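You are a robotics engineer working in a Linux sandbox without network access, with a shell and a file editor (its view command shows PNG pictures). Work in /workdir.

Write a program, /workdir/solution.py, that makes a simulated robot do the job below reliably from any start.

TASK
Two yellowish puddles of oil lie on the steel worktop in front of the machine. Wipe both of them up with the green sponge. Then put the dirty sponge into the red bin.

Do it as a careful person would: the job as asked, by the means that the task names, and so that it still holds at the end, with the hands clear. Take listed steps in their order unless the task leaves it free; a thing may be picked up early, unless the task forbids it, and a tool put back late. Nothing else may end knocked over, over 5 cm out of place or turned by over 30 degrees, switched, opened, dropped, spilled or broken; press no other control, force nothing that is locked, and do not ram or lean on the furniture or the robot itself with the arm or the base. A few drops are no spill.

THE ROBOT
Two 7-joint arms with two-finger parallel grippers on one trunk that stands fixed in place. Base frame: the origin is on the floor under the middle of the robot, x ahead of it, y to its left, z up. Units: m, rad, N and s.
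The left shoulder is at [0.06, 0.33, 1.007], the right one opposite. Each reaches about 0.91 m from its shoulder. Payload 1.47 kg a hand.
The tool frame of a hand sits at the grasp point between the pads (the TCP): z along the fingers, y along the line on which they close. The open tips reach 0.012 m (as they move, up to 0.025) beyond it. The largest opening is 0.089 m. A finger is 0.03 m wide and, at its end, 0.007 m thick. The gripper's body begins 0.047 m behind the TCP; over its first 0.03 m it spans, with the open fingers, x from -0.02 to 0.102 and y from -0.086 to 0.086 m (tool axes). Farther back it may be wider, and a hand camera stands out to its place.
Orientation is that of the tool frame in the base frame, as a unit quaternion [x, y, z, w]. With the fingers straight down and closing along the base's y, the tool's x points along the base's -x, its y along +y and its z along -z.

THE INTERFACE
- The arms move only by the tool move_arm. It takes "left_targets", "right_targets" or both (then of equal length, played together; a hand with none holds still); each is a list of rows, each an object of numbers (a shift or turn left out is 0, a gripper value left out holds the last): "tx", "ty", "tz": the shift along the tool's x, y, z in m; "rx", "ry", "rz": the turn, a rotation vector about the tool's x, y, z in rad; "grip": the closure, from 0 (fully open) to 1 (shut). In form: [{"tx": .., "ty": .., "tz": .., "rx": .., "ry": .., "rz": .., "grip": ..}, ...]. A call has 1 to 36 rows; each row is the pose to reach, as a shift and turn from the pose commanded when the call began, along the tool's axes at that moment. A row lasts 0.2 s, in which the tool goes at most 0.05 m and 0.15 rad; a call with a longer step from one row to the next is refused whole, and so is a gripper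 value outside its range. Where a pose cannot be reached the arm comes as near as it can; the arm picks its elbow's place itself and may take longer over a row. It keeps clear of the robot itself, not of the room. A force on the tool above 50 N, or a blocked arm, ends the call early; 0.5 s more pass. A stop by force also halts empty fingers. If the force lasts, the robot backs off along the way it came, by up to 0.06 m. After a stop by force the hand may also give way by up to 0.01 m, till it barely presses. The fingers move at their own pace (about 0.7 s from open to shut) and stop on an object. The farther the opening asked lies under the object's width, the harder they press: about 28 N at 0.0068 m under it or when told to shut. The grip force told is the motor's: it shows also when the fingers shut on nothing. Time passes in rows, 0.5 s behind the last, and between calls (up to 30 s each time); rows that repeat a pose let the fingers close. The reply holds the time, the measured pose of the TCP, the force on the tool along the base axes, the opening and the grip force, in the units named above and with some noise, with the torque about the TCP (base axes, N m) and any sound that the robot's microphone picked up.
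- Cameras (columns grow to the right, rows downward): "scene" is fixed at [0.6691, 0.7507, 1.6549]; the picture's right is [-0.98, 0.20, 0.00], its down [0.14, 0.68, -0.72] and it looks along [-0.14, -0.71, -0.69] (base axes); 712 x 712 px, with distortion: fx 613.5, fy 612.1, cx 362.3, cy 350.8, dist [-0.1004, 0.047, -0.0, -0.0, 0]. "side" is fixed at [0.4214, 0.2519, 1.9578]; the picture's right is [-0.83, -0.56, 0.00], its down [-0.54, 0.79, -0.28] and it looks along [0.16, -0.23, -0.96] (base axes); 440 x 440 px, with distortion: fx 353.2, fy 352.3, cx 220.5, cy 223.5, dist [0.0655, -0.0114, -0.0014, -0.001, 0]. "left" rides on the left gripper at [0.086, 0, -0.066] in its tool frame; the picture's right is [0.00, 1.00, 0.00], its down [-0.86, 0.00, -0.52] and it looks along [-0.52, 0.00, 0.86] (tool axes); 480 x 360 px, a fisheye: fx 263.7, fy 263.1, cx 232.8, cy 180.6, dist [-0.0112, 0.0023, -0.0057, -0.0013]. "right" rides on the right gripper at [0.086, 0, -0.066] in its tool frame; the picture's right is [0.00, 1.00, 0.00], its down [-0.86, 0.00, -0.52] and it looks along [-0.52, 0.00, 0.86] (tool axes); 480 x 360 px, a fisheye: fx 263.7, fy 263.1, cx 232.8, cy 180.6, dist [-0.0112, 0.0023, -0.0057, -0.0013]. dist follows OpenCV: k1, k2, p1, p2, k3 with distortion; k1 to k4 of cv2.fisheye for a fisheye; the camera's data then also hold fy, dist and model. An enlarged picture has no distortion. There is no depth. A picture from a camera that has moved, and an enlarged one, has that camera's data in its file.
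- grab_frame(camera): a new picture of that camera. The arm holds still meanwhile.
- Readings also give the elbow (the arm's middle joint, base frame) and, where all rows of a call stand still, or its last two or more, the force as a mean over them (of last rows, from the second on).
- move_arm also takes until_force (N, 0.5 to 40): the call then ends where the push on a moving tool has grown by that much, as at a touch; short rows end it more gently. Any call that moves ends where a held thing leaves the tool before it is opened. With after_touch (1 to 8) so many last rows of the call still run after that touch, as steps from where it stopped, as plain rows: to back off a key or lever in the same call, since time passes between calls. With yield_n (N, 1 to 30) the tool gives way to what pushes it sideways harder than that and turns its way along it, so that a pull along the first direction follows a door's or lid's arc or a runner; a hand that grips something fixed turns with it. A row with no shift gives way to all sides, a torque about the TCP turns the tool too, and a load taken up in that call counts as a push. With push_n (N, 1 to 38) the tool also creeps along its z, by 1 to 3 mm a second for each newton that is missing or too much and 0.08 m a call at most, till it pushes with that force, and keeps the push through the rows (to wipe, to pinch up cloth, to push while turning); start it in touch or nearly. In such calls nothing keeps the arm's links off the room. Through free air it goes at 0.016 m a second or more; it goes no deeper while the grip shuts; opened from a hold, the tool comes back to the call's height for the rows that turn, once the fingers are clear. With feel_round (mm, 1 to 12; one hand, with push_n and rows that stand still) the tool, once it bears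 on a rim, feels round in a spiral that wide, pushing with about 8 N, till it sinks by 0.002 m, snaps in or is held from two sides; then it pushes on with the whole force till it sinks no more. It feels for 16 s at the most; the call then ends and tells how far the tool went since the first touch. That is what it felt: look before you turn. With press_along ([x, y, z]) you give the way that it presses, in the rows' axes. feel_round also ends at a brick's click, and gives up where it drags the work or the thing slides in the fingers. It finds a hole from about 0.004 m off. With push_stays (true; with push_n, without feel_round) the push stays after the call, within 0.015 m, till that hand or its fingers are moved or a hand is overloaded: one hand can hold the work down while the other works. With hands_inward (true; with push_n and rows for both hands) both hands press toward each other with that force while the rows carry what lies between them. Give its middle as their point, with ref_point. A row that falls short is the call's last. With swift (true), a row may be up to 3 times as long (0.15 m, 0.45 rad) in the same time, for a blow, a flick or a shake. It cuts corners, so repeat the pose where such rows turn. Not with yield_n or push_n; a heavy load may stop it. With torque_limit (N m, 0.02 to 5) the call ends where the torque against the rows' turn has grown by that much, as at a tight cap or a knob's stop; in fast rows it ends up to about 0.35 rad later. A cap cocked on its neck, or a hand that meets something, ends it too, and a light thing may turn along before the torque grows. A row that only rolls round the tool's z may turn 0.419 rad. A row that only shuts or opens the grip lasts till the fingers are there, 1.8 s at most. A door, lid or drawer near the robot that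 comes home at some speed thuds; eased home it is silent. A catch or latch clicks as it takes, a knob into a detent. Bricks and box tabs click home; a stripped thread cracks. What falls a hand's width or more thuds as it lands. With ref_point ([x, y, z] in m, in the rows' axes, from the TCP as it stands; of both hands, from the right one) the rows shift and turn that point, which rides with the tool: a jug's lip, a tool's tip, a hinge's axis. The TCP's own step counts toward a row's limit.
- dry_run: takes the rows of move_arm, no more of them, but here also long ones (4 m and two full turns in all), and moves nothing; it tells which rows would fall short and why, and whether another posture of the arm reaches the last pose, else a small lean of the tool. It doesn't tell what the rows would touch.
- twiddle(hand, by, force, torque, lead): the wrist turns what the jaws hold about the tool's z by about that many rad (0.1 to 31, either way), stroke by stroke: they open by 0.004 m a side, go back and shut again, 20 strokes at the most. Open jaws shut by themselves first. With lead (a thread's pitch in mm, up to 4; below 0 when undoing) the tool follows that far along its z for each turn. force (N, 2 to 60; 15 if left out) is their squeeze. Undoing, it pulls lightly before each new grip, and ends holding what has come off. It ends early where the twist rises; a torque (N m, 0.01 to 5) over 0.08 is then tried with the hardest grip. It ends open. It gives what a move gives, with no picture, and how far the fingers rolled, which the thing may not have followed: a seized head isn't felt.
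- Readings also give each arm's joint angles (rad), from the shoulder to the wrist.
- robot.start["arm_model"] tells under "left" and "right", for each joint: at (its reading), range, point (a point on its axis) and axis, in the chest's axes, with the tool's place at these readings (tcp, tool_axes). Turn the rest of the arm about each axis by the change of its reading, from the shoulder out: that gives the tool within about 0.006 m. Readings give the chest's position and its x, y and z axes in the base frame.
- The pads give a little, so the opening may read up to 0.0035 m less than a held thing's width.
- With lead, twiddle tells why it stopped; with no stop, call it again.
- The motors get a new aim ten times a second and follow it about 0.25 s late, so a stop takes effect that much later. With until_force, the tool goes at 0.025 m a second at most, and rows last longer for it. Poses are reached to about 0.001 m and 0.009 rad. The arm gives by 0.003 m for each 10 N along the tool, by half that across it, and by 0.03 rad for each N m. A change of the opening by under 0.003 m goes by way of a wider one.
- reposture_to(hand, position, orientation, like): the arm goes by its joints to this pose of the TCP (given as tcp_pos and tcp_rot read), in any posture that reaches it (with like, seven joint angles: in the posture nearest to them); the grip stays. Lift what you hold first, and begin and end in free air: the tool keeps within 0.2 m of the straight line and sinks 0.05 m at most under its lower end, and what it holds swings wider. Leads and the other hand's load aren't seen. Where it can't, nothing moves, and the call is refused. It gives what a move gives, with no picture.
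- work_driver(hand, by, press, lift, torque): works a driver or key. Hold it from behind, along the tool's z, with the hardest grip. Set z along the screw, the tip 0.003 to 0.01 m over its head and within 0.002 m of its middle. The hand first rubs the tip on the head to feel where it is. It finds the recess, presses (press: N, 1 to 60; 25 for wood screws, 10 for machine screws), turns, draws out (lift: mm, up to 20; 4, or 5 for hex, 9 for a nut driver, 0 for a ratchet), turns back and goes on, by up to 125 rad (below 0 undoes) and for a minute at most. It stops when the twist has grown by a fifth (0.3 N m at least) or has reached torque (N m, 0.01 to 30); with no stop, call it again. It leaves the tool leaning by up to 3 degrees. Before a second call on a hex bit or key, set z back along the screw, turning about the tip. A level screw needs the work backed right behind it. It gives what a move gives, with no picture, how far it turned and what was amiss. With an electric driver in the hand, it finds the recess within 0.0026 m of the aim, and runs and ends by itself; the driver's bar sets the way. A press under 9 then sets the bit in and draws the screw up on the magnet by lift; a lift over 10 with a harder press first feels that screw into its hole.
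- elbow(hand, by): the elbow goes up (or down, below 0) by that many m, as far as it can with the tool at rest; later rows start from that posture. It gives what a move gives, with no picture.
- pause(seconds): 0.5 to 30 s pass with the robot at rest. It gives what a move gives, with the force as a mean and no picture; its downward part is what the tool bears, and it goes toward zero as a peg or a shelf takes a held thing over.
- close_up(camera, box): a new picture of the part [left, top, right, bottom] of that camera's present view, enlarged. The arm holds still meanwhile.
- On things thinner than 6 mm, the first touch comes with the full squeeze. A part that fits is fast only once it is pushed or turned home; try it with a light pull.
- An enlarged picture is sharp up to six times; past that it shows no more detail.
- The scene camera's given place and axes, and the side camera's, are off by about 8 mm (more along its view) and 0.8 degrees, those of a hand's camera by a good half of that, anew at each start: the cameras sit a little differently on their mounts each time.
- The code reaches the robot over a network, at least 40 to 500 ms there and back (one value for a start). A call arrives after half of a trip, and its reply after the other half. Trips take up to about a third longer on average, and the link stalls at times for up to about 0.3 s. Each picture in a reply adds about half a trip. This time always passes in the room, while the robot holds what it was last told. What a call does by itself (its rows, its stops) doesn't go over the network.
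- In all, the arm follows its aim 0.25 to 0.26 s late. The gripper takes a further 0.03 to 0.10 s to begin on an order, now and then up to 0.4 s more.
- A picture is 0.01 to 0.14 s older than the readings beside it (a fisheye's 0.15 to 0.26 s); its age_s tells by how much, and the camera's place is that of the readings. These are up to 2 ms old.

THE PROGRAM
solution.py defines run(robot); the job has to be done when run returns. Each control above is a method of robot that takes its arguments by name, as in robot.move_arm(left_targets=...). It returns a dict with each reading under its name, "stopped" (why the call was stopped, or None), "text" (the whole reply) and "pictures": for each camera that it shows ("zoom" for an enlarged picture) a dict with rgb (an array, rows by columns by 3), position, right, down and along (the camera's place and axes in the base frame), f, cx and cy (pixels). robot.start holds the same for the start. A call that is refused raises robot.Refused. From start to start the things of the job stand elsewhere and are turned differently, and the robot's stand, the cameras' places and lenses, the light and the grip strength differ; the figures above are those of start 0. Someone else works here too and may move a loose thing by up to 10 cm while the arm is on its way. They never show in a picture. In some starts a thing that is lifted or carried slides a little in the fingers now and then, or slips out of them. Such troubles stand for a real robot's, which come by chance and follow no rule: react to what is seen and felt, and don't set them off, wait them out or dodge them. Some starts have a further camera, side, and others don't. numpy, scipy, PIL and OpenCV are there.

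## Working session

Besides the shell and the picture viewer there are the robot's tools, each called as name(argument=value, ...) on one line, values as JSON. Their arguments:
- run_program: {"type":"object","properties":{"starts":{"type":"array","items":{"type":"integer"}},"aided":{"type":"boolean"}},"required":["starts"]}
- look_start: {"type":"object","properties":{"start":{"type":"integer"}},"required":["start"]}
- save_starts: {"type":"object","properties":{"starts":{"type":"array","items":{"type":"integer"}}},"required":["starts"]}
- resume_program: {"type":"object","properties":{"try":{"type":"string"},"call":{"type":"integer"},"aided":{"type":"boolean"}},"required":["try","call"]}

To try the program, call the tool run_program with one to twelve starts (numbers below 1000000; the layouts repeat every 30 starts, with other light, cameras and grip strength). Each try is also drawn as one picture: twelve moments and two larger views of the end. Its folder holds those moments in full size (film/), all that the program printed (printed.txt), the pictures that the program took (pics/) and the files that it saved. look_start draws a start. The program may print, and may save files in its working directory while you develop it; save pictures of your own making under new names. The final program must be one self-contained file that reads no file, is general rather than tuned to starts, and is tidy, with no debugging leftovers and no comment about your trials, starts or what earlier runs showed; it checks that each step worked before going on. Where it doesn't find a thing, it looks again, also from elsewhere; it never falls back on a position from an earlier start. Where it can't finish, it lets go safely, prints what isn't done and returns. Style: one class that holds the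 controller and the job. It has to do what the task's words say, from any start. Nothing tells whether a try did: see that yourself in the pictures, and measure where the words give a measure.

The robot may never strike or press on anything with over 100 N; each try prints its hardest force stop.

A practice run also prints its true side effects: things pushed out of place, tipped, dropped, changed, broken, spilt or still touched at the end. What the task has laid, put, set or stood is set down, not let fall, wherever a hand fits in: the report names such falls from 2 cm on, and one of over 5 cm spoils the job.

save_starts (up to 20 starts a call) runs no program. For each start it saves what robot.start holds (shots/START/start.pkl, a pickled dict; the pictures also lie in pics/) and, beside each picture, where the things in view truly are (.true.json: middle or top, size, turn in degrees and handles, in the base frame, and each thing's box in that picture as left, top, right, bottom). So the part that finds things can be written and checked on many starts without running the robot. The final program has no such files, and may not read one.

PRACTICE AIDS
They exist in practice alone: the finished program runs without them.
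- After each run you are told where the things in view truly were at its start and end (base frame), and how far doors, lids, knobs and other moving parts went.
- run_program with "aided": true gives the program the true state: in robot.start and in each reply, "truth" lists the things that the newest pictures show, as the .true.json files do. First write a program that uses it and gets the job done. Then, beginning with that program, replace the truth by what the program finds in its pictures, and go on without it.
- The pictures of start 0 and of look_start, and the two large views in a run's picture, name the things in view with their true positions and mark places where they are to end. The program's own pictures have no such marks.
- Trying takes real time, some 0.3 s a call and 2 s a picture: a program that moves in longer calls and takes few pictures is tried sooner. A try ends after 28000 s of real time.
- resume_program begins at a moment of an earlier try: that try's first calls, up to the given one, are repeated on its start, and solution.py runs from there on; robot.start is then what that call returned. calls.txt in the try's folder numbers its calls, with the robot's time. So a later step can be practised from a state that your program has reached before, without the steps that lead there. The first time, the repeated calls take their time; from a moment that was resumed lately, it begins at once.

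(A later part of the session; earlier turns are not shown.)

```bash
cd /workdir && sed -n 1,420p job.py
```

```text
"""Wipe the oil off the worktop with the sponge, then set the sponge down in the red bin.

The left arm wipes and lays the sponge down where both arms reach; the right arm takes it to the bin.
A tool pose is [x, y, z, yaw, lean_x, lean_y]: the TCP, the heading of the hand's camera side and
the angles by which the fingers lean from straight down. A thing's place is [x, y, yaw].
A grip is (tilt, offset, rise): the fingers' lean along the sponge, their distance behind its middle
and their height over the deepest hold.
"""
import cv2
import numpy as np
from scipy.optimize import least_squares
from scipy.spatial import ConvexHull
from scipy.spatial.transform import Rotation

BENCH_HEIGHT = 0.82                  # nominal; refined by touch at every pick
SPONGE = np.array([0.095, 0.065, 0.032])
BIN_RIM = np.array([0.235, 0.151])
BIN_FOOT = np.array([0.220, 0.137])
BIN_MOUTH = np.array([0.210, 0.140])
BIN_HEIGHT = 0.123
BIN_FLOOR = 0.004
PUDDLES = 2

OPEN, HOLD, SHUT = 0.089, 0.045, 0.008   # finger openings; a harder hold pinches the foam out
TIP_GAP = 0.004                      # between the worktop and the fingertips as they hold the sponge
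HELD_DEPTH = 0.018                   # of the sponge's middle under the TCP
WIPE_GRIP = (np.radians(22), 0.0, 0.0)
LONG_GRIP = (np.radians(56), 0.029, 0.008)   # the farthest that the sponge can be held out
WIPE_FORCE = 5.0
WIPE_LOOPS = 3
EMPTY_GRIP, FIRM_GRIP = 1.2, 2.5     # grip forces: the most of empty fingers, the least of a good hold
CARRY = 0.035                        # height of the sponge as it is carried over the worktop
PEEK = 0.025                         # rise of the opened hand before it checks that the sponge stayed
HOVER = 0.09                         # distance of the last look before a pick
VIEW_HEIGHT = 0.41
CAMERA = np.array([0.086, 0.0, -0.066])
WORK_AREA = np.array([[0.35, -0.66], [1.05, 0.66]])
# How far a survey's unknowns may be off: the thing's place, the camera's shift and turn, the colour edge.
FIT_SPREAD = np.array([0.004, 0.004, 0.05] + [0.004, 0.004, 0.006] + [0.009] * 3 + [0.001])
REACH = 0.85                         # shoulder to sponge, over the ground
MAX_STRETCH = 0.638                  # shoulder to wrist, a little short of the straight arm
MAX_ROLL = np.radians(130)           # of the hand, from the arm's own direction
ROW_TIME = 0.2
MAP_CELL = 0.002
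ATTEMPTS = 8


class SpongeJob:
    def __init__(self, robot):
        self.robot = robot
        self.state = robot.start
        self.first_pictures = [dict(p, camera=c) for c, p in robot.start["pictures"].items()]
        self.fixed_cameras = [c for c in robot.start["pictures"] if c not in ("left", "right")]
        arms = robot.start["arm_model"]
        chest = np.array(robot.start["chest position"])
        self.shoulder = {h: chest + arms[h]["point"][0] for h in ("left", "right")}
        self.roll_sign = {h: np.sign(arms[h]["axis"][6][2]) for h in ("left", "right")}
        self.hull = {opening: self.hand_points(opening) for opening in (OPEN, HOLD)}
        self.shape = {"sponge": self.box_points(SPONGE[:2], SPONGE[:2], SPONGE[2]),
                      "sponge on edge": self.box_points(SPONGE[::2], SPONGE[::2], SPONGE[1]),
                      "bin": self.box_points(BIN_FOOT, BIN_RIM, BIN_HEIGHT)}
        self.mount = {c: np.zeros(6) for c in robot.start["pictures"]}   # corrections of the given poses
        self.top = BENCH_HEIGHT
        self.bin = None
        self.bin_doubt = 0.0         # how far it may stand from there
        self.bin_masks = {}          # fixed camera -> where it saw red when the bin was measured
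        self.sponge = None           # where it was last seen or felt
        self.tumbled = False         # whether it fell and may not lie flat
        self.puddles = []            # their middles
        self.holder = None           # the hand that has the sponge
        self.grip = WIPE_GRIP
        self.todo = ["wipe up the oil", "put the sponge into the bin"]

    # ------------------------------------------------------------------ geometry

    @staticmethod
    def wrap(angle):
        return (angle + np.pi) % (2 * np.pi) - np.pi

    @staticmethod
    def heading(yaw):
        return np.array([np.cos(yaw), np.sin(yaw)])

    @staticmethod
    def apart(a, b):
        return np.hypot(a[0] - b[0], a[1] - b[1])

    @staticmethod
    def axes(poses):
        """Tool axes (as columns) of one pose or of many."""
        poses = np.asarray(poses, float)
        zero = np.zeros_like(poses[..., 3])
        lean = Rotation.from_rotvec(np.stack([poses[..., 5], -poses[..., 4], zero], -1))
        yaw = Rotation.from_rotvec(np.stack([zero, zero, poses[..., 3]], -1))
        return (lean * yaw).as_matrix() * [1, -1, -1]

    def azimuth(self, hand, point):
        away = np.asarray(point)[:2] - self.shoulder[hand][:2]
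        return np.arctan2(away[1], away[0])

    def make_pose(self, hand, position, axes, roll=0.0):
        """The pose with these axes; its yaw is counted from the arm's own direction plus roll."""
        along = axes[:, 2]
        sideways = np.hypot(along[0], along[1])
        lean = along[:2] * np.arctan2(sideways, -along[2]) / max(sideways, 1e-9)
        front = Rotation.from_rotvec([-lean[1], lean[0], 0]).apply(axes[:, 0])
        near = self.azimuth(hand, position) + roll
        return np.r_[position, near + self.wrap(np.arctan2(front[1], front[0]) - near), lean]

    def pose(self, hand):
        axes = Rotation.from_quat(self.state[f"{hand}_tcp_rot"]).as_matrix()
        roll = self.roll_sign[hand] * self.state[f"{hand}_joint angles"][6]
        return self.make_pose(hand, np.array(self.state[f"{hand}_tcp_pos"]), axes, roll)

    def backed(self, pose, distance):
        """The pose drawn back along its fingers."""
        return np.r_[pose[:3] - distance * self.axes(pose)[:, 2], pose[3:]]

    @staticmethod
    def raised(pose, height):
        return np.r_[pose[:2], pose[2] + height, pose[3:]]

    def carried(self, poses, points):
        """Tool-frame points in the base frame, for one pose or for many."""
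        poses = np.asarray(poses)
        return points @ np.swapaxes(self.axes(poses), -1, -2) + poses[..., None, :3]

    def wrist(self, hand, poses):
        """The wrist's place when it is turned toward the shoulder."""
        poses = np.asarray(poses)
        along = self.axes(poses)[..., 2]
        flange = poses[..., :3] - 0.247 * along
        inward = self.shoulder[hand] - flange
        inward = inward - (inward * along).sum(-1, keepdims=True) * along
        return flange + 0.076 * inward / np.linalg.norm(inward, axis=-1, keepdims=True)

    def overreach(self, hand, poses):
        stretch = np.linalg.norm(self.wrist(hand, poses) - self.shoulder[hand], axis=-1)
        return np.maximum(stretch - MAX_STRETCH, 0)

    @staticmethod
    def hand_points(opening):
        """Points along the outer edges of the fingers, knuckles, body, side box and camera."""
        shut = (OPEN - opening) / (OPEN - HOLD)
        finger = np.array([(0.015, 0.052, 0.012), (0.016, 0.059, -0.012), (0.016, 0.068, -0.045)])
        knuckle = np.array([(0.008, 0.074, -0.048), (0.008, 0.087, -0.072), (0.008, 0.086, -0.086)])
        four_times = [finger + shut * np.array([0, -0.022, 0.011]),
                      knuckle + shut * np.array([0, -0.012, 0.019]),
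                      np.array([(0.020, 0.050, -0.047), (0.028, 0.048, -0.120), (0.028, 0.028, -0.200)])]
        twice = [np.array([(-0.025, 0.017, -0.085), (-0.060, 0.017, -0.085), (-0.060, 0.017, -0.125),
                           (-0.040, 0.017, -0.200)]),
                 np.array([(0.040, 0.017, -0.118), (0.070, 0.017, -0.080), (0.100, 0.017, -0.062),
                           (0.113, 0.017, -0.084)])]
        edges = twice + four_times + [edge * [-1, 1, 1] for edge in four_times]
        points = np.vstack([np.linspace(a, b, int(np.linalg.norm(b - a) / 0.011) + 2)
                            for edge in edges for a, b in zip(edge, edge[1:])])
        points = np.unique(points.round(5), axis=0)
        return np.vstack([points, points * [1, -1, 1]])

    @staticmethod
    def box_points(foot, rim, height, radius=0.008):
        """The upper and lower outline of a box with rounded corners."""
        arc = radius * np.array([(np.cos(a), np.sin(a)) for a in np.radians([0, 30, 60, 90])])
        return np.array([(*((size / 2 - radius + point) * sign), z)
                         for size, z in ((foot, 0), (rim, height))
                         for sign in ((1, 1), (1, -1), (-1, 1), (-1, -1)) for point in arc])

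    def standing(self, points, place):
        """Points of a thing that stands on the worktop at this place."""
        cos, sin = self.heading(place[2])
        return points @ np.array([[cos, sin, 0], [-sin, cos, 0], [0, 0, 1]]) + [place[0], place[1], self.top]

    @staticmethod
    def held_sponge(grip):
        """The sponge's corners and mid-edge points in the tool frame, for one grip or for many."""
        tilt, offset, rise = np.asarray(grip).T[..., None]
        grid = np.array([(a, b, c) for a in (-1, 0, 1) for b in (-1, 1) for c in (-1, 1)]) * SPONGE / 2
        ahead, down = grid[:, 0] + offset, grid[:, 2] + HELD_DEPTH + rise
        x, z = ahead * np.cos(tilt) - down * np.sin(tilt), ahead * np.sin(tilt) + down * np.cos(tilt)
        return np.stack([x, np.broadcast_to(grid[:, 1], x.shape), z], -1)

    def tool_points(self, hand):
        if hand == self.holder:
            return np.vstack([self.hull[HOLD], self.held_sponge(self.grip)])
        return self.hull[OPEN]

    def in_bin_frame(self, points):
        """Distances from the bin's middle along its length and width, and the height over its rim."""
        cos, sin = self.heading(self.bin[2])
        x, y = points[..., 0] - self.bin[0], points[..., 1] - self.bin[1]
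        return np.abs(cos * x + sin * y), np.abs(cos * y - sin * x), points[..., 2] - self.top - BIN_HEIGHT

    def gap_outside_bin(self, points):
        length, width, height = self.in_bin_frame(points)
        over = np.stack([length, width, height], -1) - np.r_[BIN_RIM / 2 + self.bin_doubt, 0]
        return np.linalg.norm(np.maximum(over, 0), axis=-1) + np.minimum(over.max(-1), 0)

    def gap_inside_bin(self, points):
        length, width, height = self.in_bin_frame(points)
        side = np.minimum(BIN_MOUTH[0] / 2 - length, BIN_MOUTH[1] / 2 - width + 0.03 * np.minimum(height, 0))
        return np.where((side > 0) & (height > 0), np.hypot(side, height), np.maximum(side, height))

    def strain(self, hand, poses, points, clearance):
        """By how much these poses are out of reach, and how much they lack of a clearance from the bin."""
        gap = min(self.gap_outside_bin(self.carried(poses, points)).min(),
                  self.gap_outside_bin(self.wrist(hand, poses)).min() - 0.07)
        return self.overreach(hand, poses).max() + max(clearance - gap, 0)

    # ------------------------------------------------------------------ motion

    def rows(self, hand, poses):
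        here = self.pose(hand)
        back = self.axes(here).T
        shifts = (poses[:, :3] - here[:3]) @ back.T
        turns = Rotation.from_matrix(back @ self.axes(poses)).as_rotvec()
        names = ("tx", "ty", "tz", "rx", "ry", "rz")
        return [dict(zip(names, map(float, row))) for row in np.hstack([shifts, turns])]

    @staticmethod
    def interpolate(waypoints, speed):
        poses = []
        for a, b in zip(waypoints, waypoints[1:]):
            steps = max(np.linalg.norm((b - a)[:3]) / (speed * ROW_TIME), np.linalg.norm((b - a)[3:]) / 0.125)
            poses.extend(np.linspace(a, b, int(steps) + 2)[1:])
        return np.array(poses)

    def move(self, hand, *waypoints, speed=0.2, **options):
        """Go through the waypoints; False if the move was stopped on the way."""
        poses = self.interpolate([self.pose(hand), *waypoints], speed)
        while len(poses):
            turned = np.abs(poses[:35, 3] - poses[0, 3]) > 2.8
            count = turned.argmax() if turned.any() else len(turned)
            rows = self.rows(hand, poses[:count])
            self.state = self.robot.move_arm(**{f"{hand}_targets": rows + rows[-1:]}, **options)
            if self.state["stopped"]:
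                return False
            poses = poses[count:]
        return True

    def travel(self, hand, goal):
        """Go to the goal by the lowest way that clears the bin; False if the hand doesn't get there."""
        here = self.pose(hand)
        ways = [[goal]]
        if self.bin is not None:
            for level in self.top + np.array([0.11, 0.18, 0.25]):
                up, over = (self.raised(pose, max(level - pose[2], 0)) for pose in (here, goal))
                ways += [[up, goal], [over, goal], [up, over, goal]]
            points = self.tool_points(hand)
            ways.sort(key=lambda way: round(self.strain(hand, self.interpolate([here, *way], 0.1), points, 0.02), 3))
        return self.move(hand, *ways[0]) and np.linalg.norm((self.pose(hand) - goal)[:3]) < 0.012

    def lower(self, hand, goal, force=3.0):
        """Go slowly toward the goal; True if something was touched on the way."""
        return not self.move(hand, goal, speed=0.025, until_force=force)

    def set_fingers(self, hand, opening):
        self.state = self.robot.move_arm(**{f"{hand}_targets": [{"grip": 1 - opening / OPEN}]})

    def park(self, hand):
        """Bring the hand in front of its shoulder, clear of the worktop, with its camera outward."""
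        goal = np.r_[self.shoulder[hand][:2] * [1, 1.2] + [0.31, 0], self.top + 0.33, 0, 0, 0]
        here = self.pose(hand)
        if abs(here[3]) > MAX_ROLL:
            self.move(hand, np.r_[goal[:3], 0.8 * here[3], 0, 0], goal)
        elif np.abs(here - goal).max() > 0.02:
            self.travel(hand, goal)

    # ------------------------------------------------------------------ seeing

    def picture(self, camera):
        return dict(self.robot.grab_frame(camera=camera)["pictures"][camera], camera=camera)

    def look(self, hand, target, roll=0.0):
        """A picture of the target from high over the worktop, taken past the fingers."""
        direction = self.azimuth(hand, target)
        outward = self.heading(direction)
        tipped = Rotation.from_euler("y", 22, degrees=True).as_matrix()
        for slant in np.radians(range(5, 55, 5)):
            axes = self.axes([0, 0, 0, direction + roll, *(slant * outward)]) @ tipped
            camera = np.r_[target[:2] - VIEW_HEIGHT * np.tan(slant) * outward, self.top + VIEW_HEIGHT]
            pose = self.make_pose(hand, camera - axes @ CAMERA, axes)
            if not self.overreach(hand, pose):
                break
        self.travel(hand, pose)
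        return self.picture(hand)

    def sweep(self, hand):
        """Spots along the worktop on this hand's side, to look at in search of something."""
        x, y = self.shoulder[hand][:2]
        return [np.array([x + 0.6, share * y]) for share in (0.9, 0.0, 1.4)]

    def in_camera(self, picture, points, mount=None):
        mount = self.mount[picture["camera"]] if mount is None else mount
        frame = np.array([picture["right"], picture["down"], picture["along"]])
        return ((points - picture["position"]) @ frame.T - mount[:3]) @ cv2.Rodrigues(mount[3:])[0]

    def pixels(self, picture, points):
        """Where points of the base frame show in the picture."""
        x, y, z = np.moveaxis(self.in_camera(picture, points), -1, 0)
        k = picture["dist"]
        radius = np.hypot(x, y) + 1e-9
        angle = np.minimum(np.arctan2(radius, z), 1.3)
        if picture["model"] == "fisheye":
            bent = angle * np.polyval([k[3], k[2], k[1], k[0], 1], angle ** 2)
        else:
            flat = np.tan(angle)
            bent = flat * np.polyval([k[4], k[1], k[0], 1], np.minimum(flat, 1) ** 2)
        return np.stack([picture["cx"] + picture["f"] * bent * x / radius,
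                         picture["cy"] + picture["fy"] * bent * y / radius], -1)

    @staticmethod
    def rays(picture, pixels):
        """Directions of the pixels in the camera's own axes."""
        lens = np.array([[picture["f"], 0, picture["cx"]], [0, picture["fy"], picture["cy"]], [0, 0, 1]])
        undistort = cv2.fisheye.undistortPoints if picture["model"] == "fisheye" else cv2.undistortPoints
        flat = undistort(pixels.reshape(-1, 1, 2).astype(float), lens, np.array(picture["dist"], float))[:, 0]
        rays = np.c_[flat, np.ones(len(flat))]
        return rays / np.linalg.norm(rays, axis=1, keepdims=True)

    @staticmethod
    def colour_mask(picture, thing):
        r, g, b = cv2.GaussianBlur(picture["rgb"].astype(np.float32), (0, 0), 0.7).transpose(2, 0, 1)
        if thing == "bin":
            mask = (r > 1.4 * g + 6) & (r > 1.3 * b + 6)
        else:
            mask = (g > 1.17 * r + 3) & (g > 1.12 * b + 3)
        return cv2.morphologyEx(mask.astype(np.uint8), cv2.MORPH_OPEN, np.ones((3, 3)))

    def silhouette(self, picture, points):
        """The part of the picture that a convex body with these corners covers."""
        mask = np.zeros(picture["rgb"].shape[:2], np.uint8)
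        corners = self.pixels(picture, points).round().astype(np.int32)
        return cv2.fillConvexPoly(mask, cv2.convexHull(corners), 1)

    def outlines(self, picture, thing):
        """The convex outlines of the blobs of the thing's colour, each on a plane that faces the camera."""
        mask = self.colour_mask(picture, thing)
        for contour in cv2.findContours(mask, cv2.RETR_EXTERNAL, cv2.CHAIN_APPROX_NONE)[0]:
            if cv2.contourArea(contour) < 120:
                continue
            pixels = contour[:, 0]
            rays = self.rays(picture, pixels)
            frame = Rotation.align_vectors([[0, 0, 1]], [rays.mean(0)])[0].as_matrix()
            facing = rays @ frame.T
            points = facing[:, :2] / facing[:, 2:]
            hull = ConvexHull(points)
            convex = (points @ hull.equations[:, :2].T + hull.equations[:, 2]).max(1) > -2 / picture["f"]
            whole = ((pixels > 1) & (pixels < np.array(mask.shape[::-1]) - 2)).all(1)
            if (convex & whole).sum() > 20:
                points = points[convex & whole]
                yield dict(picture=picture, frame=frame, area=hull.volume,
                           points=points[np.linspace(0, len(points) - 1, 80).astype(int)])

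    def compare(self, outline, thing, place, mount=None):
        """How far the outline's points lie outside the thing at this place, and the share of it they enclose."""
        seen = self.in_camera(outline["picture"], self.standing(self.shape[thing], place), mount) @ outline["frame"].T
        flat = seen[:, :2] / np.maximum(seen[:, 2:], 0.01)
        ring = flat[cv2.convexHull(flat.astype(np.float32), returnPoints=False)[:, 0]]
        normals = (np.roll(ring, -1, 0) - ring)[:, ::-1] * [1, -1]
        area = (ring * normals).sum() / 2
        normals /= np.linalg.norm(normals, axis=1, keepdims=True)
        outside = (outline["points"] @ normals.T - (ring * normals).sum(1)).max(1) + 1.3 / outline["picture"]["f"]
        return outside * seen[:, 2].mean(), outline["area"] / area

    def sightings(self, thing, picture):
        """The blobs that have the thing's size and shape, each with the place that fits it and a score."""
        size = np.ptp(self.shape[thing], axis=0)
        frame = np.array([picture["right"], picture["down"], picture["along"]])
        for outline in self.outlines(picture, thing):
            sight = outline["frame"][2] @ frame
            distance = (self.top + size[2] / 2 - picture["position"][2]) / min(sight[2], -0.01)
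            middle = (picture["position"] + distance * sight)[:2]
            in_front = np.all((WORK_AREA[0] < middle) & (middle < WORK_AREA[1]))
            if not (in_front and 0.3 < self.compare(outline, thing, [*middle, 0])[1] < 2.5):
                continue
            fits = [least_squares(lambda place: np.arcsinh(self.compare(outline, thing, place)[0] / 0.002),
                                  [*middle, yaw], x_scale=[0.01, 0.01, 0.2], ftol=1e-3, max_nfev=25)
                    for yaw in np.radians([0, 45, 90, 135])]
            place = min(fits, key=lambda fit: fit.cost).x
            outside, share = self.compare(outline, thing, place)
            score = min(share, 1 / share) - 6 * np.abs(outside).mean() / size[0]
            if score > 0.45:
                yield dict(outline, place=place, score=score)

    def spot(self, thing, pictures, near=None):
        """The sighting that the pictures agree on best, or None."""
        shapes = [thing, "sponge on edge"] if thing == "sponge" and self.tumbled else [thing]
        found = [s for picture in pictures for shape in shapes for s in self.sightings(shape, picture)
                 if near is None or self.apart(s["place"], near) < 0.2]
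        return max(found, default=None, key=lambda a: a["score"] + sum(
            b["score"] for b in found if self.apart(a["place"], b["place"]) < 0.08))

    def locate(self, hand, thing, guess):
        """Sight the thing with the hand's camera; where it isn't seen, look again from elsewhere."""
        def targets():
            if guess is not None:
                yield guess
            from_afar = self.spot(thing, [self.picture(camera) for camera in self.fixed_cameras])
            if from_afar:
                yield from_afar["place"]
            yield from self.sweep(hand)

        for target in targets():
            if self.apart(target, self.shoulder[hand]) > REACH + 0.15:
                continue
            seen = self.spot(thing, [self.look(hand, target)], target)
            if seen and self.apart(seen["place"], target) > 0.06:
                seen = self.spot(thing, [self.look(hand, seen["place"])], seen["place"])
            if seen:
                return seen
        raise RuntimeError(f"the {thing} is not to be seen")

    def survey(self, hand, thing, guess):
        """The thing's place from three sides; this also finds how the hand's camera sits on its mount."""
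        def misfits(unknowns):
            place, mount, edge_shift = unknowns[:3], unknowns[3:9], unknowns[9]
            return [self.compare(view, thing, place, mount)[0] + edge_shift for view in views]

        def residuals(unknowns):
            return np.r_[0.5 * np.arcsinh(np.hstack(misfits(unknowns)) / 0.001), unknowns[3:] / FIT_SPREAD[3:]]
```

```bash
cd /workdir && sed -n 420,890p job.py
```

```text
            return np.r_[0.5 * np.arcsinh(np.hstack(misfits(unknowns)) / 0.001), unknowns[3:] / FIT_SPREAD[3:]]

        for _ in range(3):
            views = [self.locate(hand, thing, guess)]
            guess = views[0]["place"]
            for roll in np.radians([-70, 70]):
                seen = self.spot(thing, [self.look(hand, guess, roll)], guess)
                views += [seen] if seen else []
            fit = least_squares(residuals, np.r_[guess, self.mount[hand], 0], x_scale=FIT_SPREAD,
                                ftol=1e-4, max_nfev=40).x
            if len(views) > 1 and max(np.median(np.abs(misfit)) for misfit in misfits(fit)) < 0.0015:
                self.mount[hand] = fit[3:9]
                return fit[:3]
        return self.locate(hand, thing, guess)["place"]

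    def measure_bin(self, guess):
        for _ in range(3):
            self.park("right")
            before = [self.picture(camera) for camera in self.fixed_cameras]
            self.bin = guess = self.survey("right", "bin", guess)
            self.bin_doubt = 0.0
            for picture in before:
                red = self.colour_mask(picture, "bin")
                for contour in cv2.findContours(red, cv2.RETR_EXTERNAL, cv2.CHAIN_APPROX_SIMPLE)[0]:
                    cv2.fillConvexPoly(red, cv2.convexHull(contour), 1)
                self.bin_masks[picture["camera"]] = cv2.dilate(red, np.ones((5, 5)))
            if not self.bin_moved():
                break

    def bin_moved(self):
        """Whether a fixed camera sees red beside the place where the bin was measured."""
        for camera, known in self.bin_masks.items():
            picture = self.picture(camera)
            around = self.silhouette(picture, self.standing(self.shape["bin"] * [2, 2.6, 1], self.bin))
            if (self.colour_mask(picture, "bin") * around > known).sum() > 40:
                self.bin_doubt = 0.1
        return self.bin_doubt > 0

    def oil_patches(self, picture, least_area):
        """Yellowish patches on bare steel, each as an array of points on the worktop."""
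        grid = np.moveaxis(np.mgrid[[slice(low, high, MAP_CELL) for low, high in WORK_AREA.T]], 0, -1)
        source = self.pixels(picture, np.dstack([grid, np.full(grid.shape[:2], self.top)])).astype(np.float32)
        plan = cv2.remap(cv2.GaussianBlur(picture["rgb"], (0, 0), 0.8), source, None, cv2.INTER_LINEAR)
        tints = np.array([[0.5, 0.5, -1], [1, -1, 0], [0, 1, 0]]).T   # log colour -> yellowness, redness, brightness
        colour = cv2.GaussianBlur(np.log(plan + 8.0), (0, 0), 0.8) @ tints
        ground = np.log(cv2.medianBlur(plan, 75) + 8.0)
        yellow, red, bright = np.moveaxis(colour - ground @ tints, -1, 0)
        steel = (np.ptp(ground, axis=2) < 0.25) & (ground.min(2) > np.log(80))
        plain = (np.abs(yellow) < 0.04) & (np.abs(red) < 0.04) & (np.abs(bright) < 0.25)
        oily = (steel & (yellow > 0.05) & (bright > -0.5) & (np.abs(red) < 0.09)).astype(np.uint8)
        count, labels, stats, _ = cv2.connectedComponentsWithStats(
            cv2.morphologyEx(oily, cv2.MORPH_CLOSE, np.ones((5, 5))))
        patches = []
        for label in range(1, count):
            if stats[label, cv2.CC_STAT_AREA] * MAP_CELL ** 2 < least_area:
                continue
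            blob = (labels == label).astype(np.uint8)
            ring = cv2.dilate(blob, np.ones((15, 15))) > cv2.dilate(blob, np.ones((7, 7)))
            if plain[ring].mean() > 0.55:
                contrast = np.median(colour[blob > 0], axis=0) - np.median(colour[ring & plain], axis=0)
                if np.all((contrast > [0.055, -0.06, -0.4]) & (contrast < [0.4, 0.03, -0.01])):
                    patches.append(grid[blob > 0])
        return sorted(patches, key=len, reverse=True)

    def find_puddles(self):
        """The puddles as the right hand sees them from above, the leftmost first."""
        rough = [patch.mean(0) for picture in self.first_pictures for patch in self.oil_patches(picture, 8e-4)]
        views = [(np.median(rough, axis=0), roll) for roll in np.radians([0, -50])] if rough else []
        found = []
        for target, roll in views + [(target, 0.0) for target in self.sweep("right")[1::-1]]:
            for patch in self.oil_patches(self.look("right", target, roll), 8e-4):
                if all(self.apart(patch.mean(0), other.mean(0)) > 0.05 for other in found):
                    found.append(patch)
            if len(found) >= PUDDLES:
                break
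        if not found:
            raise RuntimeError("no oil is to be seen")
        if len(found) < PUDDLES:
            self.todo.append("find the second puddle")
        self.puddles = [patch.mean(0) for patch in found]
        return sorted(found, key=lambda patch: -patch[:, 1].mean())

    def oil_left(self):
        """What oil the right hand still sees in and around the puddles' places."""
        patches = self.oil_patches(self.look("right", np.mean(self.puddles, axis=0)), 3e-5)
        return [patch for patch in patches if min(self.apart(patch.mean(0), p) for p in self.puddles) < 0.12]

    def green_at(self, hand, corners):
        """In a new picture of the hand: the part that these corners span, and the green blobs that reach into it."""
        picture = self.picture(hand)
        outline = self.silhouette(picture, corners) > 0
        _, blobs = cv2.connectedComponents(self.colour_mask(picture, "sponge"))
        return outline, np.isin(blobs, blobs[outline]) & (blobs > 0)

    def overlap_with_grip(self, hand):
        """How well the green in the hand's picture matches the sponge as it should sit in the fingers."""
        outline, green = self.green_at(hand, self.carried(self.pose(hand), self.held_sponge(self.grip)))
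        return (green & outline).sum() / (green | outline).sum()

    def sponge_is_above(self, hand, height):
        """Whether the sponge looks larger to the hand's camera than it would this high over its place."""
        outline, green = self.green_at(hand, self.standing(self.shape["sponge"] + [0, 0, height], self.sponge))
        return green.sum() > outline.sum()

    def sponge_is_in_bin(self):
        """Whether the right hand sees the sponge on the bin's floor."""
        picture = self.look("right", self.bin)
        mouth = self.silhouette(picture, self.standing(self.shape["bin"][16:], self.bin))
        whole = self.silhouette(picture, self.standing(self.shape["sponge"], self.bin)).sum()
        green = self.colour_mask(picture, "sponge")
        return 0.3 * whole < (green & mouth).sum() < 1.6 * whole

    # ------------------------------------------------------------------ planning

    def grip_pose(self, hand, place, grip, roll=0.0):
        """The pose in which the hand has this grip on the sponge as it lies at this place."""
        axes = Rotation.from_euler("ZXY", [place[2], np.pi + roll, grip[0]]).as_matrix()
        depth = -min((self.hull[opening] @ axes[2]).min() for opening in (OPEN, HOLD))
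        position = np.r_[place[:2] - grip[1] * self.heading(place[2]), self.top + TIP_GAP + depth + grip[2]]
        return self.make_pose(hand, position, axes)

    def plan_grasp(self, hand, place, grip):
        """The pose that takes the sponge across its width, and its sideways roll; None where there is none."""
        options = []
        for yaw in (place[2], place[2] + np.pi):
            twist = self.wrap(yaw - self.azimuth(hand, place))
            for roll in np.radians(range(-24, 25, 3)):
                pose = self.grip_pose(hand, np.r_[place[:2], yaw], grip, roll)
                way = [self.raised(pose, -0.015), self.raised(pose, CARRY), self.backed(pose, HOVER)]
                if abs(twist) < MAX_ROLL and not self.strain(hand, way, self.hull[OPEN], 0.008):
                    options.append((abs(roll) + 0.01 * abs(twist - 0.5), pose, roll))
        return min(options, key=lambda option: option[0])[1:] if options else None

    def plan_nudge(self, hand, pull):
        """The pose with the shut fingertips on the back of the flat sponge, from which they can draw it along."""
        direction = self.azimuth(hand, self.sponge)
        options = []
        for twist in np.radians(range(-120, 121, 15)):
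            for lean in (0.0, 0.2, 0.4):
                tips = np.r_[self.sponge[:2], self.top + SPONGE[2], direction + twist, lean * self.heading(direction)]
                pose = self.backed(tips, 0.025)
                way = [self.raised(pose, -0.015), self.raised(pose, 0.08), pose + np.r_[pull, 0.06, 0, 0, 0]]
                strain = self.strain(hand, way, self.hull[HOLD], 0.02)
                options.append((100 * strain + lean + 0.05 * abs(twist), strain, pose))
        _, strain, pose = min(options, key=lambda option: option[0])
        if strain > 0.015:
            raise RuntimeError("the sponge lies where the hand cannot get at it")
        return pose

    def plan_wipe(self, patch):
        """The landing pose and the corners of a loop that carries the sponge over the whole patch."""
        points, options = self.tool_points("left"), []
        for twist in np.radians(range(-90, 91, 10)):
            yaw = self.azimuth("left", patch.mean(0)) + twist
            frame = np.array([self.heading(yaw), self.heading(yaw + np.pi / 2)])
            low, high = (patch @ frame.T).min(0), (patch @ frame.T).max(0)
            middle = self.grip_pose("left", np.r_[(low + high) / 2 @ frame, yaw], self.grip)
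            for share in (1.0, 0.7, 0.45, 0.25):
                swing = np.maximum((high - low - SPONGE[:2]) / 2 + share * np.array([0.02, 0.03]), 0.008 * share)
                loop = [middle + np.r_[corner @ frame, 0, 0, 0, 0]
                        for corner in swing * [(1, 1), (1, -1), (-1, -1), (-1, 1)]]
                strain = self.strain("left", loop, points, 0.012)
                options.append((100 * strain - share + 0.1 * abs(twist), strain, middle, loop))
        _, strain, middle, loop = min(options, key=lambda option: option[0])
        if strain > 0.012:
            raise RuntimeError("the sponge cannot be brought to the oil")
        return middle, loop

    def resting_place(self):
        """A place beside the puddles, on the left arm's side, that leaves the view of them free."""
        spot = np.mean(self.puddles, axis=0) + [0, 0.3]
        return np.r_[spot, self.azimuth("left", spot)]

    def passing_place(self, grip):
        """A place among the wiped puddles where the left hand can leave the sponge and the right can take it."""
        near, far = (pick(self.puddles, key=lambda puddle: puddle[1]) for pick in (min, max))
        options = []
        for share in (0.0, 0.25, 0.5):
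            for aside in (0.0, 0.03, 0.06, 0.09, 0.12, 0.15):
                for yaw in np.radians([0, -20, 20, 40]):
                    place = np.r_[near + share * (far - near) + [0, aside], yaw]
                    poses = [(h, self.grip_pose(h, place, g)) for h, g in (("left", WIPE_GRIP), ("right", grip))]
                    strain = sum(self.strain(h, [pose, self.backed(pose, HOVER)], self.hull[OPEN], 0.04)
                                 for h, pose in poses)
                    options.append((100 * strain + self.apart(place, self.shoulder["right"]) + 0.02 * abs(yaw), place))
        return min(options, key=lambda option: option[0])[1]

    def placement_cost(self, plans):
        """Plans hold a pose in the bin, a grip and the slant of the way in. Gives their costs and entry poses."""
        poses, grips, slant = plans[:, :6], plans[:, 6:9], plans[:, 9]
        hand = self.carried(poses, self.hull[OPEN])
        sponge = self.carried(poses, self.held_sponge(grips))
        out = np.c_[-poses[:, 4:] * slant[:, None], np.ones(len(plans))]
        way = out * (self.top + BIN_HEIGHT + 0.016 - sponge[..., 2].min(1))[:, None]
        entries = poses + np.c_[way, np.zeros_like(way)]
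        hand_gap = np.min([self.gap_inside_bin(hand + out[:, None] * rise).min(1)
                           for rise in (0, 0.02, 0.045, 0.075)], axis=0)
        sponge_gap = np.min([self.gap_inside_bin(sponge + way[:, None] * share).min(1)
                             for share in np.linspace(0, 0.9, 10)], axis=0)
        floor_gap = np.minimum(sponge[..., 2].min(1), hand[..., 2].min(1) - 0.003) - self.top - BIN_FLOOR
        drop = sponge[..., 2].mean(1) - self.top - BIN_FLOOR - SPONGE[2] / 2
        twist = np.abs(poses[:, 3] - self.azimuth("right", self.bin))
        across = self.axes(poses)[:, :, 1]
        rub = np.abs((across * out).sum(1)) + np.abs(across[:, 2])
        lack = np.maximum([0.006 - hand_gap, 0.004 - sponge_gap, -floor_gap], 0).sum(0)
        too_far = np.maximum(self.overreach("right", poses), self.overreach("right", entries))
        awkward = 0.0005 * twist + np.abs(grips - WIPE_GRIP) @ [0.004, 0.1, 0.7] + 0.02 * rub
        room = np.minimum(np.minimum(hand_gap, sponge_gap), 0.02)
        return drop + 5 * lack + 10 * too_far + np.maximum(twist - MAX_ROLL, 0) + awkward - 0.1 * room, entries

    def plan_placement(self):
        """The grip, the entry pose and the pose that sets the sponge lowest in the bin (cross-entropy search)."""
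        random = np.random.default_rng(0)
        low = [0, -1, 0, -np.inf, -1, -1, 0.15, -0.02, 0, 0]
        high = [2, 1, 2, np.inf, 1, 1, *LONG_GRIP, 1.3]
        direction = self.azimuth("right", self.bin)
        lean = 0.2 * self.heading(direction)
        twists = sorted(self.wrap(self.bin[2] + np.arange(4) * np.pi / 2 - direction), key=abs)
        plans = []
        for twist, grip in [(twist, WIPE_GRIP) for twist in twists[:3]] + [(twists[0], LONG_GRIP)] * 2:
            mean = np.r_[self.bin[:2], self.top + 0.06, direction + twist, lean, grip, 0.5]
            spread = np.diag(np.array([0.03, 0.03, 0.015, 0.3, 0.2, 0.2, 0.2, 0.01, 0.004, 0.3]) ** 2)
            for _ in range(60):
                tried = np.clip(random.multivariate_normal(mean, spread, 240), low, high)
                best = tried[np.argsort(self.placement_cost(tried)[0])[:36]]
                spread = 0.6 * spread + 0.4 * (best - mean).T @ (best - mean) / len(best)
                mean = best.mean(0)
            plans.append(mean)
        costs, entries = self.placement_cost(np.array(plans))
        plan = plans[costs.argmin()]
        return plan[6:9], entries[costs.argmin()], plan[:6]

    # ------------------------------------------------------------------ handling the sponge

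    def grip_force(self, hand):
        return self.state[f"{hand}_grasp_force"]

    def place_under(self, hand):
        """The place on the worktop under the sponge as it sits in the fingers."""
        pose = self.pose(hand)
        return np.r_[self.carried(pose, self.held_sponge(self.grip)).mean(0)[:2], pose[3]]

    def holds(self, hand):
        """Whether the sponge is still in these fingers. If it has slipped out, note where and open them."""
        if self.holder == hand and self.grip_force(hand) < EMPTY_GRIP:
            self.sponge = self.place_under(hand)
            height = self.pose(hand)[2] - self.top
            if not self.sponge_is_above(hand, height / 3):
                self.set_fingers(hand, OPEN)
                self.holder, self.tumbled = None, height > SPONGE[0]
        return self.holder == hand

    def holds_well(self, hand):
        return self.holds(hand) and self.grip_force(hand) > FIRM_GRIP and self.overlap_with_grip(hand) > 0.55

    def pick(self, hand, grip):
        """One try at lifting the sponge from where it lies; True if it then sits squarely in the fingers."""
        for _ in range(3):
            grasp = self.plan_grasp(hand, self.sponge, grip)
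            if not (grasp and self.travel(hand, self.backed(grasp[0], HOVER))):
                return False
            aimed, seen = self.sponge, self.spot("sponge", [self.picture(hand)], self.sponge)
            if not seen:
                return False
            self.sponge = seen["place"]
            if self.apart(self.sponge, aimed) < 0.015 and abs(np.sin(self.sponge[2] - aimed[2])) < 0.2:
                break
        grasp = self.plan_grasp(hand, self.sponge, grip)
        if not grasp:
            return False
        pose, roll = grasp
        self.move(hand, self.raised(pose, CARRY))
        touched = self.lower(hand, self.raised(pose, -0.028 - grip[2]))
        rise = self.carried(self.pose(hand), self.hull[OPEN])[:, 2].min() - self.top
        if not touched or abs(rise) > 0.01:
            self.move(hand, self.raised(pose, CARRY), self.backed(pose, HOVER))
            return False
        self.top += rise
        self.move(hand, self.raised(pose, rise), speed=0.05)
        self.set_fingers(hand, HOLD)
        self.holder, self.grip = hand, grip
        self.move(hand, self.raised(pose, rise + CARRY), speed=0.06)
        return self.holds_well(hand) and abs(roll) < np.radians(7)

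    def let_go(self, hand, away):
        """Open the fingers and rise to this pose, looking on the way whether the sponge stays behind."""
        here = self.pose(hand)
        self.holder, self.sponge = None, self.place_under(hand)
        self.set_fingers(hand, OPEN)
        stages = [here + (away - here) * PEEK / max(away[2] - here[2], PEEK), away]
        for _ in range(4):
            for stage in stages:
                self.move(hand, stage, speed=0.07)
                if self.sponge_is_above(hand, 0.6 * (stage[2] - here[2])):
                    self.strip_off(hand, here)
                    break
            else:
                return
        self.move(hand, away, speed=0.07)

    def strip_off(self, hand, pose):
        """Free foam that hangs on a fingertip: lower the open fingers from this pose to the ground and stir."""
        self.lower(hand, pose)
        self.lower(hand, self.raised(pose, -0.04))
        low = self.raised(self.pose(hand), 0.003)
        for direction in low[3] + np.radians([0, 90, 180, 270]):
            self.lower(hand, low + np.r_[0.012 * self.heading(direction), 0, 0, 0, 0])

    def lay_down(self, hand, place):
        """If the hand has the sponge, set it down on the worktop at this place."""
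        for _ in range(3):
            if not self.holds(hand):
                return
            self.park("left" if hand == "right" else "right")
            pose = self.grip_pose(hand, place, self.grip)
            if self.travel(hand, self.raised(pose, CARRY)) and self.holds(hand):
                self.lower(hand, self.raised(pose, -TIP_GAP), force=2.5)
                self.let_go(hand, self.raised(self.pose(hand), 0.05))
        if self.holds(hand):
            raise RuntimeError("the sponge could not be laid down")

    def nudge(self, hand):
        """Feel for the sponge's back with shut fingers; tip it over if it stands, else draw it to the free side."""
        free_side = np.mean(self.puddles, axis=0) + [0, 0.15] - self.sponge[:2]
        pull = 0.08 * free_side / np.linalg.norm(free_side)
        pose = self.plan_nudge(hand, pull)
        self.set_fingers(hand, SHUT)
        if self.travel(hand, self.raised(pose, 0.08)) and self.lower(hand, self.raised(pose, -0.015), force=4.0):
            self.tumbled = self.pose(hand)[2] > pose[2] + 0.012
            if self.tumbled:
                across = self.heading(self.sponge[2] + np.pi / 2)
                pull = np.copysign(0.06, across @ free_side) * across
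            self.move(hand, self.pose(hand) + np.r_[pull, 0, 0, 0, 0], speed=0.05)
        self.let_go(hand, self.raised(self.pose(hand), 0.06))

    def lies_ready(self, hand, grip):
        """Sight the sponge. If it may not lie flat, or the bin hems it in, nudge it and answer False."""
        self.sponge = self.locate(hand, "sponge", self.sponge)["place"]
        by_bin = self.gap_outside_bin(self.standing(self.shape["sponge"], self.sponge)).min() < 0.06
        if self.tumbled or (by_bin and not self.plan_grasp(hand, self.sponge, grip)):
            self.nudge(hand)
            return False
        return True

    def take_for_wiping(self):
        """See to it that the left hand has the sponge squarely."""
        if self.holds_well("left"):
            return
        for _ in range(ATTEMPTS):
            self.lay_down("left", self.resting_place())
            self.park("right")
            if not self.mount["left"].any():
                self.sponge = self.survey("left", "sponge", self.sponge)
            elif not self.lies_ready("left", WIPE_GRIP):
                continue
            if self.pick("left", WIPE_GRIP):
                return
        raise RuntimeError("the sponge could not be picked up")

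    def take_for_bin(self, grip):
        """One try at taking the sponge with the right hand; where that hand can't get at it, the left fetches it."""
        if self.apart(self.sponge, self.shoulder["right"]) < REACH:
            if not self.lies_ready("right", grip):
                return False
            if self.plan_grasp("right", self.sponge, grip):
                return self.pick("right", grip)
        self.take_for_wiping()
        return False

    def withdraw(self):
        """Take the left hand away from the puddles."""
        if self.holds("left"):
            self.travel("left", self.raised(self.grip_pose("left", self.resting_place(), self.grip), CARRY))
        if not self.holds("left"):
            self.park("left")

    def rub(self, patch):
        """One try at wiping the patch; True if the sponge bore on the worktop all the way."""
        middle, loop = self.plan_wipe(patch)
        if not (self.travel("left", self.raised(middle, CARRY)) and self.holds("left")):
            return False
        done = self.lower("left", self.raised(middle, -TIP_GAP), force=2.5) and self.holds("left")
        for _ in range(WIPE_LOOPS):
            if done:
                here = self.pose("left")
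                corners = [self.raised(corner, here[2] - corner[2]) for corner in loop + loop[:1]]
                done = self.move("left", *corners, speed=0.05, push_n=WIPE_FORCE,
                                 press_along=[float(v) for v in -self.axes(here)[2]]) and self.holds("left")
        self.move("left", self.raised(self.pose("left"), CARRY), speed=0.06)
        return done and self.holds("left")

    def wipe(self, patch):
        for _ in range(ATTEMPTS):
            self.take_for_wiping()
            if self.bin_moved():
                self.withdraw()
                self.measure_bin(self.bin)
            self.park("right")
            if self.holds("left") and self.rub(patch):
                return
        raise RuntimeError("the sponge would not stay in the hand")

    def set_into_bin(self, entry, goal):
        """One try at setting the held sponge on the bin's floor."""
        if not (self.travel("right", entry) and self.holds_well("right")) or self.bin_moved():
            return
        self.lower("right", self.raised(goal, -0.003), force=4.0)
        if self.pose("right")[2] < goal[2] + 0.015:
            self.let_go("right", entry)
        else:
            self.move("right", entry, speed=0.08)

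    # ------------------------------------------------------------------ the job

    def wipe_up_oil(self):
        patches = self.find_puddles()
        for _ in range(4):
            for patch in patches:
                self.wipe(patch)
            self.withdraw()
            patches = self.oil_left()
            if not patches:
                self.todo.remove("wipe up the oil")
                return

    def put_sponge_in_bin(self):
        for _ in range(ATTEMPTS):
            grip, entry, goal = self.plan_placement()
            self.lay_down("left", self.passing_place(grip))
            self.lay_down("right", self.passing_place(grip))
            self.park("left")
            if self.bin_moved():
                self.measure_bin(self.bin)
            elif self.take_for_bin(grip):
                self.set_into_bin(entry, goal)
            if not (self.holds("left") or self.holds("right")) and self.sponge_is_in_bin():
                self.todo.remove("put the sponge into the bin")
                return

    def clear_hands(self):
        """Lay down what is still held and bring both hands away from the worktop."""
        if self.holder:
            self.lay_down(self.holder, self.passing_place(self.grip))
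        self.park("right")
        self.park("left")

    def run(self):
        try:
            rough = {thing: self.spot(thing, self.first_pictures) for thing in ("sponge", "bin")}
            self.sponge = rough["sponge"] and rough["sponge"]["place"]
            self.park("left")
            self.measure_bin(rough["bin"] and rough["bin"]["place"])
            self.wipe_up_oil()
            self.put_sponge_in_bin()
        except (RuntimeError, self.robot.Refused) as trouble:
            print(f"Stopped: {trouble}")
        try:
            self.clear_hands()
        except (RuntimeError, self.robot.Refused) as trouble:
            self.todo.append(f"clear the hands ({trouble})")
        if self.todo:
            print("Not done: " + "; ".join(self.todo))
        else:
            print("Done: the oil is wiped up and the sponge is in the bin.")


def run(robot):
    SpongeJob(robot).run()
```

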